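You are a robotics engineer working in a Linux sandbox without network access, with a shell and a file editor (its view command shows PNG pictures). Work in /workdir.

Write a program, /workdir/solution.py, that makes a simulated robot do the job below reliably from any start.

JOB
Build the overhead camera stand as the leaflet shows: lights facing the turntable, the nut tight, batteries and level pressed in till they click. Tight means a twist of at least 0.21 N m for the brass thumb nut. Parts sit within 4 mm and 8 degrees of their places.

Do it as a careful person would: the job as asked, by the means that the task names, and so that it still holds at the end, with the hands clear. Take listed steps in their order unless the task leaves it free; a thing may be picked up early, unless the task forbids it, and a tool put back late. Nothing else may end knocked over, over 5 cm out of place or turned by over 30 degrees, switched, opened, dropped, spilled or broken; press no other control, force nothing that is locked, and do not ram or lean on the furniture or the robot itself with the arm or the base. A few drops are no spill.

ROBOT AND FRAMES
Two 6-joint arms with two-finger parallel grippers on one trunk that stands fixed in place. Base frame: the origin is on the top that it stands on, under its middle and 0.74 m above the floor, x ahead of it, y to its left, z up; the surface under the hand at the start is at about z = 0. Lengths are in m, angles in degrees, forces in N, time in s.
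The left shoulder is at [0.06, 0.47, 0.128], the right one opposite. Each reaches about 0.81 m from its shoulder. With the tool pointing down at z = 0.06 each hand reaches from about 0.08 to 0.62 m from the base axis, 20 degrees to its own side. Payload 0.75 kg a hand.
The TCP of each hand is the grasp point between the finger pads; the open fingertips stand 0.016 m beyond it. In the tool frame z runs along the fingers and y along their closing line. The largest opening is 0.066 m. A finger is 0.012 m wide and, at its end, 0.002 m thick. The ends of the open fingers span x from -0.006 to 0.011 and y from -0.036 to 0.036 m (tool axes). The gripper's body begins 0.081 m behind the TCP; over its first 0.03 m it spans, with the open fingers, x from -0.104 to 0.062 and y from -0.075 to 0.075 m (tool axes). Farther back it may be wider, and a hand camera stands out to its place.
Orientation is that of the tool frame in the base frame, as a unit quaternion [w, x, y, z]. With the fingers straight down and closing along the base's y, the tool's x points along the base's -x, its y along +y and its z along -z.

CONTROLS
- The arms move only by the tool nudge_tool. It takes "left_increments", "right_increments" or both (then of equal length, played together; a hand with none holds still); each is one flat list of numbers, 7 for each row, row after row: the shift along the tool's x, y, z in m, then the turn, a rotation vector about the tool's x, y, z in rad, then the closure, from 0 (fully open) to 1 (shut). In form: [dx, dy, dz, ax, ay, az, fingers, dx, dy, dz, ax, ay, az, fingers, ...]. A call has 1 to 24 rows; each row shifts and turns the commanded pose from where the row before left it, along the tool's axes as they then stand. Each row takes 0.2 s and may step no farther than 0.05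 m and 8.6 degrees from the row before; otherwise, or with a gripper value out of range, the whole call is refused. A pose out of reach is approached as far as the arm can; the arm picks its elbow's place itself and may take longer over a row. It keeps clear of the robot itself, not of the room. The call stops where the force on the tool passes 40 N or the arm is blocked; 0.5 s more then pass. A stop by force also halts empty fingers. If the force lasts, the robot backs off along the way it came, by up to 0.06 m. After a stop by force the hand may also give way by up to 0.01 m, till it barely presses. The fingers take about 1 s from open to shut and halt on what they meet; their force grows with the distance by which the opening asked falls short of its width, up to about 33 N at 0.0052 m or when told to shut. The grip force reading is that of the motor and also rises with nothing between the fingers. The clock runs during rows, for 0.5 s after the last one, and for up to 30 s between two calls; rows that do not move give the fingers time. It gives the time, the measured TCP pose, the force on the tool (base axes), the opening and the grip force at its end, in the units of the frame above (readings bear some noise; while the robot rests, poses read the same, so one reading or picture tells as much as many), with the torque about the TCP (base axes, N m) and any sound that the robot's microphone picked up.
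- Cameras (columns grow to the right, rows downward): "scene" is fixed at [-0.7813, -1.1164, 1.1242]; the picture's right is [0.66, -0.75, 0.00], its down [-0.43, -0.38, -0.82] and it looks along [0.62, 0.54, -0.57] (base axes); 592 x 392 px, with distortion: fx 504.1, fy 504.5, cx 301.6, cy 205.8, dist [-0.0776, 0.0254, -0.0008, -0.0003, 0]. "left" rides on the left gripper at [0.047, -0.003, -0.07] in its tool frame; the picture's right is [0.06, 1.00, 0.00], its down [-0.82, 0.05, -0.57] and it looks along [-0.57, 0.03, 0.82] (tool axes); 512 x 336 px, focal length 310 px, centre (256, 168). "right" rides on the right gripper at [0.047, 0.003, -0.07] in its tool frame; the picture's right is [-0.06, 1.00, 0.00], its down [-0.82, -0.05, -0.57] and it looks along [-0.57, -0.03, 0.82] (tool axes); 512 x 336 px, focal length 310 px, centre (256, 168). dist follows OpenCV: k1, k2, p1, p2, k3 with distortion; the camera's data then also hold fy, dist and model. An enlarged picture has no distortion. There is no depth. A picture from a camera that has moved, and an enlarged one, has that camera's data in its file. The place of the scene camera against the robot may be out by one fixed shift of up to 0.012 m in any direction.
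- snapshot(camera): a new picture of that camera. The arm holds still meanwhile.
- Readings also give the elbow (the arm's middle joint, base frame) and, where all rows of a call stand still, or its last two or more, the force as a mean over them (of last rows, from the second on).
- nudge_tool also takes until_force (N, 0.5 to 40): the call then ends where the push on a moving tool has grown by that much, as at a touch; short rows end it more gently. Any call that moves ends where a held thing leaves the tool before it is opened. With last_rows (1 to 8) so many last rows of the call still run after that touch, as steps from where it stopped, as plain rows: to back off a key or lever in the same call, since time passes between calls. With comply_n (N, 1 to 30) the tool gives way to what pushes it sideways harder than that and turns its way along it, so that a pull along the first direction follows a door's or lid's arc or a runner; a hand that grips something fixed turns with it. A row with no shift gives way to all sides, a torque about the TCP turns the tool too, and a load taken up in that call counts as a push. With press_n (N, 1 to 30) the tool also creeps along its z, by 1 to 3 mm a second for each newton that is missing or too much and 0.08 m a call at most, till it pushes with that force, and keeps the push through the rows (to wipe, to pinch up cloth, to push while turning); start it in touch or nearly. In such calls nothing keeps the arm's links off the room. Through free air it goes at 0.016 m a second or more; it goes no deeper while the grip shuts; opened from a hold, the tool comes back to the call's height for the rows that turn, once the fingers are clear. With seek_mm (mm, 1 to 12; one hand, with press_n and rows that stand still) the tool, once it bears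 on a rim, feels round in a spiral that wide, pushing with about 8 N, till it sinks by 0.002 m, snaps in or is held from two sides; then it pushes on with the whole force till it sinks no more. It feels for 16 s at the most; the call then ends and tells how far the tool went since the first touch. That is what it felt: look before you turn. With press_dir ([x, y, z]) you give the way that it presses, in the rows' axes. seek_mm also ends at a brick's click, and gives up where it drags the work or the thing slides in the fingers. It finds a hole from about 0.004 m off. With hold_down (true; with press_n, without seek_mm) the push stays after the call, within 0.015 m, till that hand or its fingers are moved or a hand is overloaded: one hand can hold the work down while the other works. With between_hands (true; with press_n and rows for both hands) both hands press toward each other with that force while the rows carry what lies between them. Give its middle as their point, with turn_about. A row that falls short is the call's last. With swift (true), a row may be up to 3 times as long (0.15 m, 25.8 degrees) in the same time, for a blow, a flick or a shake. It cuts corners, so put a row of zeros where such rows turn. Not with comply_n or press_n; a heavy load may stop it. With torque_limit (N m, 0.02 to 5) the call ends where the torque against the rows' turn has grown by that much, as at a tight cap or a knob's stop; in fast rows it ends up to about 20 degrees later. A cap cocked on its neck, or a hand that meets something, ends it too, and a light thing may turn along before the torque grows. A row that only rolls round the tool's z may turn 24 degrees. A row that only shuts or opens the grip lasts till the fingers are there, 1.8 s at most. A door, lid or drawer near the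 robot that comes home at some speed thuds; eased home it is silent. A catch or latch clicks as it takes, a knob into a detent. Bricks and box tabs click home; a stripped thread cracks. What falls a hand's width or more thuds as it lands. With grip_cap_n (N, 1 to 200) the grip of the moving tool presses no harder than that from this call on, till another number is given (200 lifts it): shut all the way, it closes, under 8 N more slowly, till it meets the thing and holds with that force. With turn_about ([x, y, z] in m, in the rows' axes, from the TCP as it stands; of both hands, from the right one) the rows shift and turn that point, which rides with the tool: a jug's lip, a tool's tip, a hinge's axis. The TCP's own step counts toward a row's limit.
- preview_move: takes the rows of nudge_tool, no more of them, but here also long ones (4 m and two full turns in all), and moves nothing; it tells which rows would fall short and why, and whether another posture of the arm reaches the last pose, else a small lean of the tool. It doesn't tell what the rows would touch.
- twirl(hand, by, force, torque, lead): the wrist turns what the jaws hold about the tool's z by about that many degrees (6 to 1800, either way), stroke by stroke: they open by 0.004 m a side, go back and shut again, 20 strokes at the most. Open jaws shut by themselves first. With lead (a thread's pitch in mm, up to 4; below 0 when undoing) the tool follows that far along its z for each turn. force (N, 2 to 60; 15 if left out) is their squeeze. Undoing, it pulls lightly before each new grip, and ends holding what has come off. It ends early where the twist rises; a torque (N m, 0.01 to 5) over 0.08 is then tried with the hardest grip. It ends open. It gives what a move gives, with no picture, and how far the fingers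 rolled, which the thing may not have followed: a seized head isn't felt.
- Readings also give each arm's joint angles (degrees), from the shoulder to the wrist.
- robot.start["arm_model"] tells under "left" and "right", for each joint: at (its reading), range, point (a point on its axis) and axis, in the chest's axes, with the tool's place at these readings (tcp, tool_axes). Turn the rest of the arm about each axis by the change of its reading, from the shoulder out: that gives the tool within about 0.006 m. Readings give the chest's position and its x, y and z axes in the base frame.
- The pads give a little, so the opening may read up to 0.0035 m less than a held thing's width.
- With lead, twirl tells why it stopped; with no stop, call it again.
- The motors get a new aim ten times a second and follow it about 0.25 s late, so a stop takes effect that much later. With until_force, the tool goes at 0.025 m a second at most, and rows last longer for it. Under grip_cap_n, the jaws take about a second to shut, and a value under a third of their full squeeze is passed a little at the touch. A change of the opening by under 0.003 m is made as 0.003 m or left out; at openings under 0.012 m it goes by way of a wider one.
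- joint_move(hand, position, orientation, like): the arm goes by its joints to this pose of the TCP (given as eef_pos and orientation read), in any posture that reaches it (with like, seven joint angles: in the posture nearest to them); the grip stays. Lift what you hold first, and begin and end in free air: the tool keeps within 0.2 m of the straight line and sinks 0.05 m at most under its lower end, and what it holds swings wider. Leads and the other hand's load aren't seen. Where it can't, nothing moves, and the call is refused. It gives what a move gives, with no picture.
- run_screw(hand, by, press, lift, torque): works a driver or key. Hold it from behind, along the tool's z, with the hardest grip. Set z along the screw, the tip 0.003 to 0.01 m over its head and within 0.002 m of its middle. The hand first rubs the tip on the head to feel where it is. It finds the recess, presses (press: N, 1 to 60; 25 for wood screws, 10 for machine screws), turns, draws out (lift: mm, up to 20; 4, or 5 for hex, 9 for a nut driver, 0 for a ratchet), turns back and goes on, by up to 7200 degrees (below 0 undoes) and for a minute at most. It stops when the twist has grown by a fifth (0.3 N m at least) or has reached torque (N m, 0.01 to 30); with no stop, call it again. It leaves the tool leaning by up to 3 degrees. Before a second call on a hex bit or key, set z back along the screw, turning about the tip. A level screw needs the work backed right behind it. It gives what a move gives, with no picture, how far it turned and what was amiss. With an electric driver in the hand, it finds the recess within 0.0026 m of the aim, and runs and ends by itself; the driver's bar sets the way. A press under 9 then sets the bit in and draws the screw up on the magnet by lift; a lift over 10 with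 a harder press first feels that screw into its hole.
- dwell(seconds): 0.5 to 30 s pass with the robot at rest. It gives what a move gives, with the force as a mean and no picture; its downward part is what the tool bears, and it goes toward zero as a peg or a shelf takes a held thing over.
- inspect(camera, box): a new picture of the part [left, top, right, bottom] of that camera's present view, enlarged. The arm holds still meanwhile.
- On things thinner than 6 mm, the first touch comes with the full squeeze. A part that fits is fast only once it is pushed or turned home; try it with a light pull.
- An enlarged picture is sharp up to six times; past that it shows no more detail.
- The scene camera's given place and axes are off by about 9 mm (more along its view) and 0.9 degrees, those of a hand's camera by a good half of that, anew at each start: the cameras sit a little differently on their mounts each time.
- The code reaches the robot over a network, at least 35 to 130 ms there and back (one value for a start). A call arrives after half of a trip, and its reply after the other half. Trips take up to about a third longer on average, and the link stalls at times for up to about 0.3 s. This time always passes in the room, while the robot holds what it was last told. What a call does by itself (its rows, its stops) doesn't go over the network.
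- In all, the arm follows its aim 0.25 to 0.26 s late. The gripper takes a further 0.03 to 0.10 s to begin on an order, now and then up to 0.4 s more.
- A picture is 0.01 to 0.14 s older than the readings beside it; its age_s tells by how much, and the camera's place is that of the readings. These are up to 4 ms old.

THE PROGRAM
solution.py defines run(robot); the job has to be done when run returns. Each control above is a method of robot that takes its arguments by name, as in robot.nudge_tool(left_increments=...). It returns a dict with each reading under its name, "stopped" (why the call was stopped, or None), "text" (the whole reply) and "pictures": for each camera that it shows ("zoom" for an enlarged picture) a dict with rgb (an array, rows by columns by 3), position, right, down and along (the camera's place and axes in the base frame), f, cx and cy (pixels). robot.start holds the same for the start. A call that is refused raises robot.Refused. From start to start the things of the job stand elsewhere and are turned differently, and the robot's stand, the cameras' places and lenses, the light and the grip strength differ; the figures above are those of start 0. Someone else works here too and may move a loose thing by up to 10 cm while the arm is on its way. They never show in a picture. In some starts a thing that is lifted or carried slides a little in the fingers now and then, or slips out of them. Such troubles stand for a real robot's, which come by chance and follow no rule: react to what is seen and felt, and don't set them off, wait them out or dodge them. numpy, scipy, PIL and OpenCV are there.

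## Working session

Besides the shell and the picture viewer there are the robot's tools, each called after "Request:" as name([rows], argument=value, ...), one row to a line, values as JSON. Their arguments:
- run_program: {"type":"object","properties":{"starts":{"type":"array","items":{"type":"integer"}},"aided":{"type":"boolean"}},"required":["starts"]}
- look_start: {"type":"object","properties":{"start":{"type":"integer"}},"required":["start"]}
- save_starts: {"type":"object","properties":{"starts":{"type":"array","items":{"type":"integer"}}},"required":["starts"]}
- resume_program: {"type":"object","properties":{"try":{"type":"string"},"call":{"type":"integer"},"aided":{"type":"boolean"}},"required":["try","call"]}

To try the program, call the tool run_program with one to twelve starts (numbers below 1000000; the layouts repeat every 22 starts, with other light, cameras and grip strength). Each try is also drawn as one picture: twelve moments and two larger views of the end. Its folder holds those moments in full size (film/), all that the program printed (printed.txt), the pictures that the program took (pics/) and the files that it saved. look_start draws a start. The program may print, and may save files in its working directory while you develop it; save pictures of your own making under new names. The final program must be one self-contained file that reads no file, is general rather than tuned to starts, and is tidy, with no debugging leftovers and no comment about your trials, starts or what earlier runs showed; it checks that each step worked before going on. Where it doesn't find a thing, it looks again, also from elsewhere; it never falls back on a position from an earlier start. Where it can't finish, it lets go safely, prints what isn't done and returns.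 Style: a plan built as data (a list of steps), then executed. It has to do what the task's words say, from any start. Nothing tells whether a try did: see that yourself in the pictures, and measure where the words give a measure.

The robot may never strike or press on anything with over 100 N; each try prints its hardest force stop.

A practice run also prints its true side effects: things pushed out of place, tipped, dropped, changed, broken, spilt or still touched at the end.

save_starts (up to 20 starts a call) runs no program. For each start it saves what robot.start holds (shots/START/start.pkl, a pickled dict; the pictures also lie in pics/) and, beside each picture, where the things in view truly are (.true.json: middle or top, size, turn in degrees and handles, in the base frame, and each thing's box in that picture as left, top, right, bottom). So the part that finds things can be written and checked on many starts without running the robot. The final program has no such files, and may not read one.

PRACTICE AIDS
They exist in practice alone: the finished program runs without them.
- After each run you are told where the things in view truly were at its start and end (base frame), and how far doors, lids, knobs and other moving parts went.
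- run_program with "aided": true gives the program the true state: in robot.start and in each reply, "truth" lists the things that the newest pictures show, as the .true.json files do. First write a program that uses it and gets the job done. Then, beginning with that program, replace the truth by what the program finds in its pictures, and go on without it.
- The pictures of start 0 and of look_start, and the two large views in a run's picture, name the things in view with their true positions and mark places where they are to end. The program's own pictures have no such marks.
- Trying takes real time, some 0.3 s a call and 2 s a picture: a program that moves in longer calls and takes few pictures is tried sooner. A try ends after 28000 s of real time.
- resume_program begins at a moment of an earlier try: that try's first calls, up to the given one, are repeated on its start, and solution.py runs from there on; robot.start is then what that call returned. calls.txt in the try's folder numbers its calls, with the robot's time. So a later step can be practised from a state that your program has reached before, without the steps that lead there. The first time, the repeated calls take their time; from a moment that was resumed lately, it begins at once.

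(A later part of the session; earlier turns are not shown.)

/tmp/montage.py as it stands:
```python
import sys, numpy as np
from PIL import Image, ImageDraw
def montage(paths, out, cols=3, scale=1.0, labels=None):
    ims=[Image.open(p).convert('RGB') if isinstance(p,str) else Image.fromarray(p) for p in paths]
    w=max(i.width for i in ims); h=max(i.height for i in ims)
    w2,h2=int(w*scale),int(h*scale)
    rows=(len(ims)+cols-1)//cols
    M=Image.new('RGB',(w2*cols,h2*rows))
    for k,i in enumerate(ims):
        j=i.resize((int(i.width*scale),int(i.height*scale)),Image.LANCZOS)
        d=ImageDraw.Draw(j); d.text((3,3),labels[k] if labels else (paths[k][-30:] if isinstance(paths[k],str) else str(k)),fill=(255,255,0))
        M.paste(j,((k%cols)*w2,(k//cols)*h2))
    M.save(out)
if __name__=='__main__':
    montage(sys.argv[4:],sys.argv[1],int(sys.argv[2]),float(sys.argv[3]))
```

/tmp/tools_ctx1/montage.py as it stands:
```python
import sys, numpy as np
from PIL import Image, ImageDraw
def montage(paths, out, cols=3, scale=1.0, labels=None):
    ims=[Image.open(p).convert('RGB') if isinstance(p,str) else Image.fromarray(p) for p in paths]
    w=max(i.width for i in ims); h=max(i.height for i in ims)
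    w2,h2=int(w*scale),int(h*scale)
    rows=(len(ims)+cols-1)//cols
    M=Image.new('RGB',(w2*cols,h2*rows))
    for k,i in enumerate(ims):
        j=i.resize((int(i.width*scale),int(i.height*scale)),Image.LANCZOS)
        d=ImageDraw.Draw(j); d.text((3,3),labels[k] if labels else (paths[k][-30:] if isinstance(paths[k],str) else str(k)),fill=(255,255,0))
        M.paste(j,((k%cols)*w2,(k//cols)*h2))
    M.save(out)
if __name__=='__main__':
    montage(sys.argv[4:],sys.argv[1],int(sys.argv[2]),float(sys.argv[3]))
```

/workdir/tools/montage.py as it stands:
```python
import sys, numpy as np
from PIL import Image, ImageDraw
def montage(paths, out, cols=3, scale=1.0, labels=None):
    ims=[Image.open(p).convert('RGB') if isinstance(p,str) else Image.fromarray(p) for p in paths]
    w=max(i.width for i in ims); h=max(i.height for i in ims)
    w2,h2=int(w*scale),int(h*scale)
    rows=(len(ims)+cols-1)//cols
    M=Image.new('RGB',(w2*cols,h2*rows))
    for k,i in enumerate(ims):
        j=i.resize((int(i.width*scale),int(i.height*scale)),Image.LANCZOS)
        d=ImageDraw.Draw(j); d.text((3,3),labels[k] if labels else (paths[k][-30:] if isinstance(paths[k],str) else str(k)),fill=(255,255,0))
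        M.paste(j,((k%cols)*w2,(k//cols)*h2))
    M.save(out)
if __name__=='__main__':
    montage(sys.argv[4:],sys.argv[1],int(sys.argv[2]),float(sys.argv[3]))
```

```bash
cd /workdir; cmp solution.py keep_054.py && cmp solution.py runs/055_start171/solution.py && echo same
python3 tools/montage.py /tmp/end055.png 4 0.65 runs/055_start*/film/11_*.png
python3 tools/montage.py /tmp/last167.png 4 0.55 $(ls runs/055_start167/pics/*.png | sort -V | tail -16 | head -12) $(ls runs/055_start166/pics/*.png | sort -V | tail -12 | head -8)
cat > /tmp/chk2.py <<'E'
import numpy as np
D={
161:((339,47,-77),dict(tt=(312,41),cam=(309,39),wc=(376,131),bc=(410,-13),nut=(412,63),lev=(363,51),col=(413,63))),
162:((301,82,-90),dict(tt=(274,82),cam=(271,83),wc=(353,154),bc=(350,12),nut=(376,81),lev=(326,81),col=(377,81))),
163:((303,-24,-84),dict(tt=(276,-27),cam=(274,-29),wc=(348,53),bc=(362,-91),nut=(377,-18),lev=(328,-23),col=(379,-17))),
164:((351,-29,-94),dict(tt=(323,-27),cam=(321,-27),wc=(411,41),bc=(398,-105),nut=(425,-35),lev=(376,-31),col=(427,-35))),
165:((267,30,-90),dict(tt=(240,30),cam=(237,32),wc=(317,100),bc=(322,-45),nut=(342,29),lev=(292,30),col=(344,29))),
166:((308,-18,-93),dict(tt=(280,-17),cam=(277,-15),wc=(366,54),bc=(357,-92),nut=(382,-22),lev=(332,-19),col=(384,-22))),
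167:((386,-95,-88),dict(tt=(358,-96),cam=(356,-96),wc=(437,-23),nut=(461,-95),lev=(411,-96),col=(462,-94))),
168:((302,-10,-93),dict(tt=(275,-8),cam=(272,-8),wc=(361,62),bc=(353,-87),nut=(377,-16),lev=(327,-12),col=(378,-15))),
169:((267,122,4),dict(tt=(269,95),cam=(269,92),wc=(191,172),bc=(334,175),nut=(263,196),lev=(266,147),col=(262,198))),
171:((318,80,-90),dict(tt=(290,80),cam=(287,81),wc=(374,153),bc=(370,9),nut=(392,80),lev=(343,80),col=(394,80))),
152:((284,2,2),dict(tt=(284,-26),col=(283,78),cam=(285,-28),wc=(209,56),bc=(355,57),nut=(283,77),lev=(284,27))),
153:((315,0,-94),dict(tt=(288,2),col=(391,-5),cam=(286,2),wc=(370,66),bc=(362,-75),nut=(390,-6),lev=(340,-2))),
154:((309,-63,-88),dict(tt=(281,-65),col=(385,-60),cam=(279,-64),wc=(358,11),bc=(362,-131),nut=(384,-60),lev=(334,-62))),
155:((249,-117,-158),dict(tt=(239,-92),col=(277,-189),cam=(238,-90),wc=(332,-138),bc=(202,-189),nut=(275,-187),lev=(257,-141))),
156:((272,-15,-92),dict(tt=(244,-15),col=(348,-18),cam=(241,-15),wc=(327,55),bc=(325,-91),nut=(346,-18),lev=(297,-17))),
157:((258,-57,19),dict(tt=(267,-83),col=(234,15),cam=(267,-86),wc=(169,-29),bc=(308,13),nut=(235,14),lev=(250,-33))),
158:((317,180,-90),dict(tt=(290,181),col=(394,179),cam=(288,180),wc=(373,254),bc=(373,106),nut=(392,178),lev=(342,179))),
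159:((333,38,87),dict(tt=(361,37),col=(257,42),cam=(362,36),wc=(277,-31),bc=(288,112),nut=(259,42),lev=(308,39))),
160:((312,-19,-90),dict(tt=(284,-19),col=(388,-20),cam=(281,-20),wc=(367,55),bc=(367,-93),nut=(386,-21),lev=(337,-21))),
170:((281,116,-94),dict(tt=(253,118),col=(357,109),cam=(251,117),wc=(339,183),bc=(331,38),nut=(355,108),lev=(305,112))),
}
P=dict(tt=(0,-27.5),cam=(0,-27.5),wc=(-72,52.5),bc=(72,52.5),nut=(0,77.5),lev=(0,27.5),col=(0,77.5))
for k,((x,y,a),p) in sorted(D.items()):
    c,s=np.cos(np.radians(a)),np.sin(np.radians(a))
    print(k,' '.join(f"{n} {np.hypot(c*(p[n][0]-x)+s*(p[n][1]-y)-P[n][0],-s*(p[n][0]-x)+c*(p[n][1]-y)-P[n][1]):.1f}" for n in P if n in p))
E
python3 /tmp/chk2.py; grep -n "#" solution.py | grep -i -w "start\|starts\|trial\|trials\|run\|runs\|tried\|debug" | head
```

```text
same
152 tt 1.1 cam 2.5 wc 4.2 bc 0.9 nut 3.0 lev 2.7 col 2.2
153 tt 0.4 cam 1.6 wc 3.2 bc 0.6 nut 2.4 lev 2.4 col 1.4
154 tt 1.2 cam 2.5 wc 1.0 bc 2.9 nut 2.5 lev 2.5 col 1.5
155 tt 0.6 cam 1.7 wc 3.5 bc 3.6 nut 3.6 lev 2.7 col 1.0
156 tt 1.1 cam 3.6 wc 0.1 bc 3.8 nut 3.5 lev 2.7 col 1.5
157 tt 0.0 cam 3.0 wc 4.2 bc 3.2 nut 3.2 lev 2.2 col 1.8
158 tt 1.1 cam 1.5 wc 4.0 bc 4.0 nut 3.2 lev 2.7 col 1.1
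159 tt 0.7 cam 1.6 wc 0.2 bc 3.7 nut 3.4 lev 2.5 col 1.4
160 tt 0.5 cam 3.6 wc 3.2 bc 3.2 nut 4.0 lev 3.2 col 1.8
161 tt 0.3 cam 3.7 wc 2.9 bc 4.0 nut 2.9 lev 3.5 col 2.1
162 tt 0.5 cam 2.7 wc 0.5 bc 4.0 nut 2.7 lev 2.7 col 1.8
163 tt 0.4 cam 2.7 wc 0.3 bc 1.2 nut 3.7 lev 3.0 col 1.5
164 tt 0.6 cam 2.6 wc 3.2 bc 0.6 nut 3.4 lev 2.4 col 1.4
165 tt 0.5 cam 3.2 wc 3.2 bc 3.9 nut 2.7 lev 2.5 col 1.1
166 tt 0.7 cam 3.9 wc 3.4 bc 0.7 nut 3.4 lev 3.5 col 1.4
167 tt 0.5 cam 2.5 wc 2.1 nut 3.7 lev 3.2 col 2.2
168 tt 0.7 cam 2.6 wc 4.0 bc 3.3 nut 3.1 lev 2.5 col 1.7
169 tt 0.4 cam 2.6 wc 2.7 bc 4.5 nut 3.6 lev 2.6 col 1.4
170 tt 0.6 cam 2.7 wc 1.3 bc 3.7 nut 4.2 lev 4.0 col 2.1
171 tt 0.5 cam 3.6 wc 3.6 bc 1.1 nut 3.5 lev 2.5 col 1.5
```

View /tmp/end055.png

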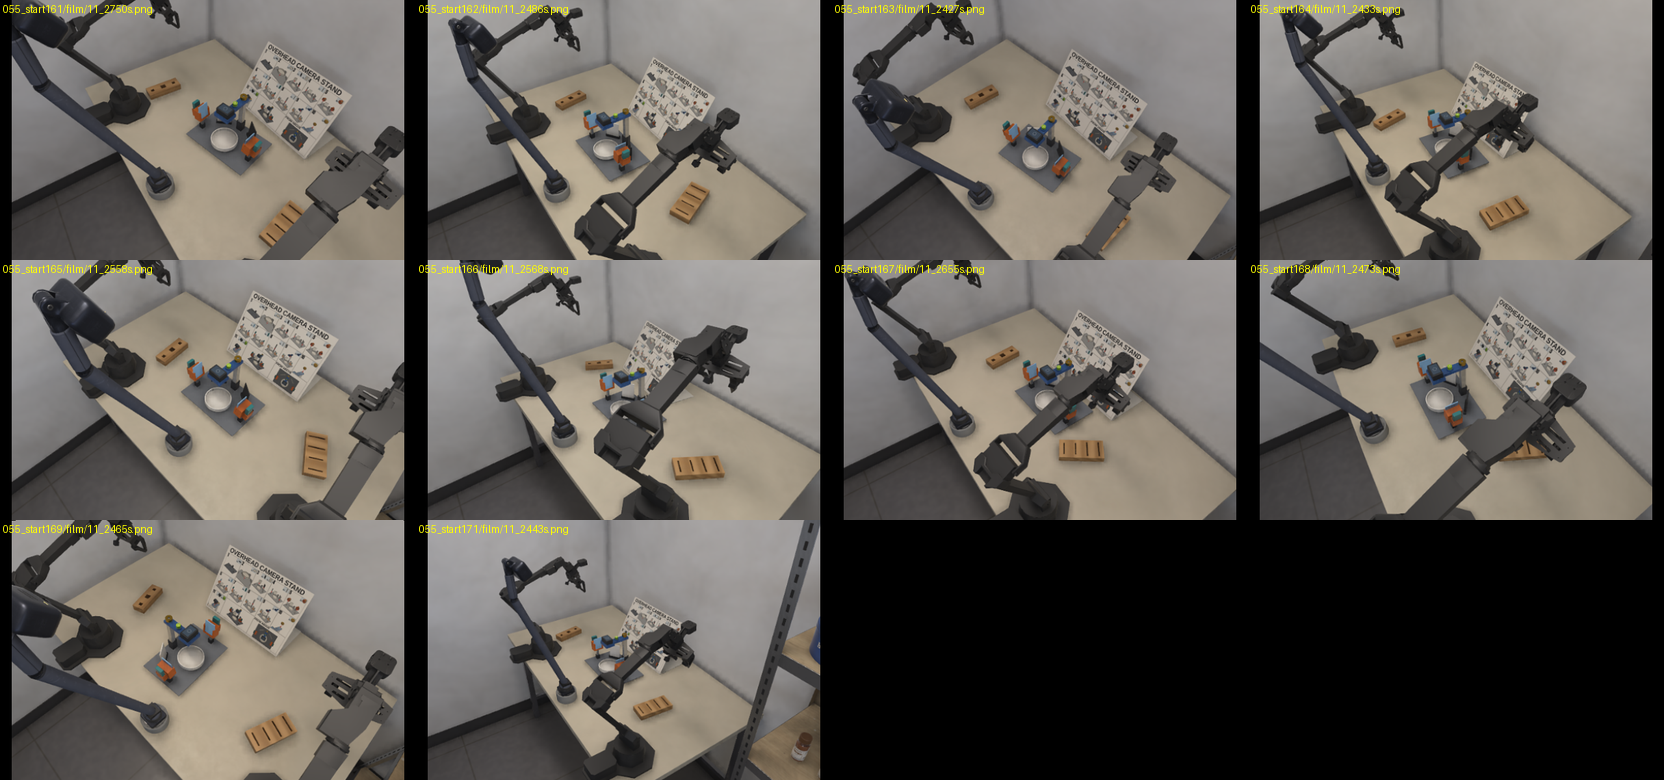

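View /tmp/last167.png

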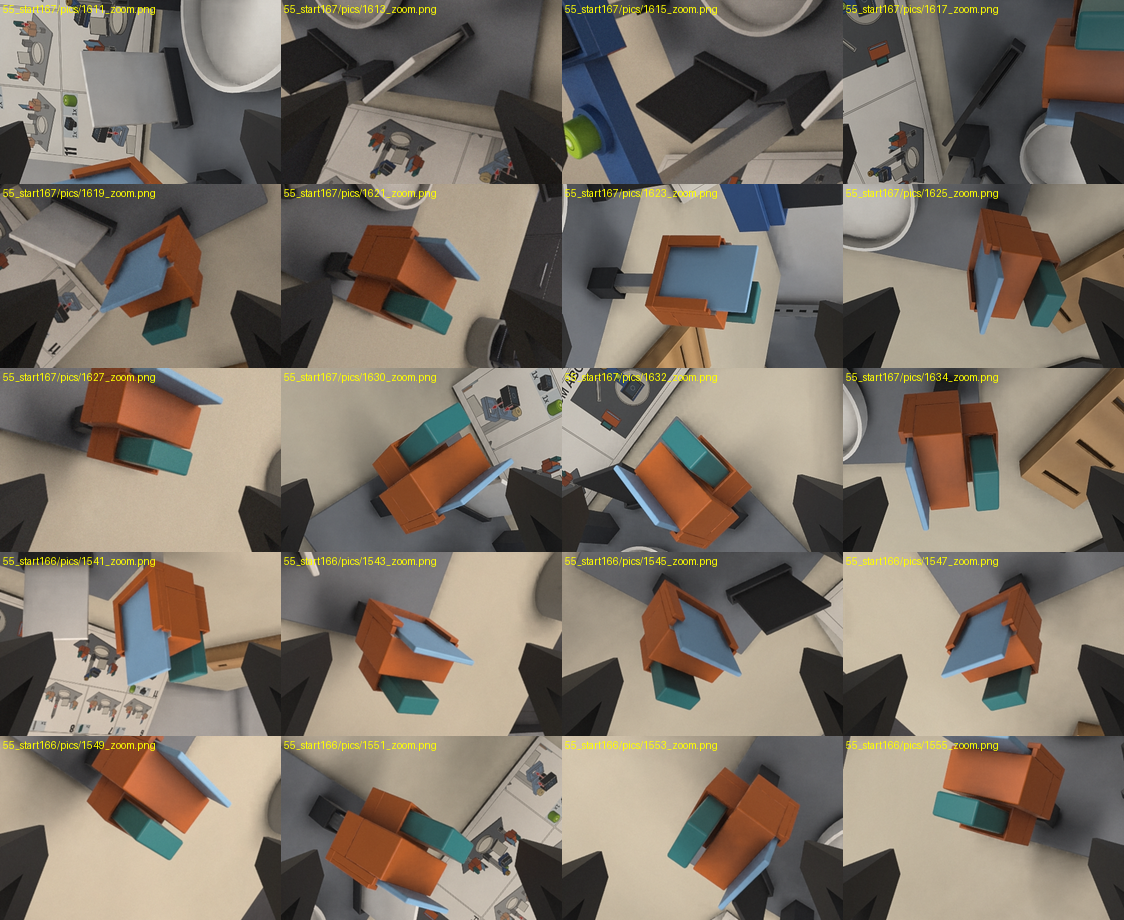

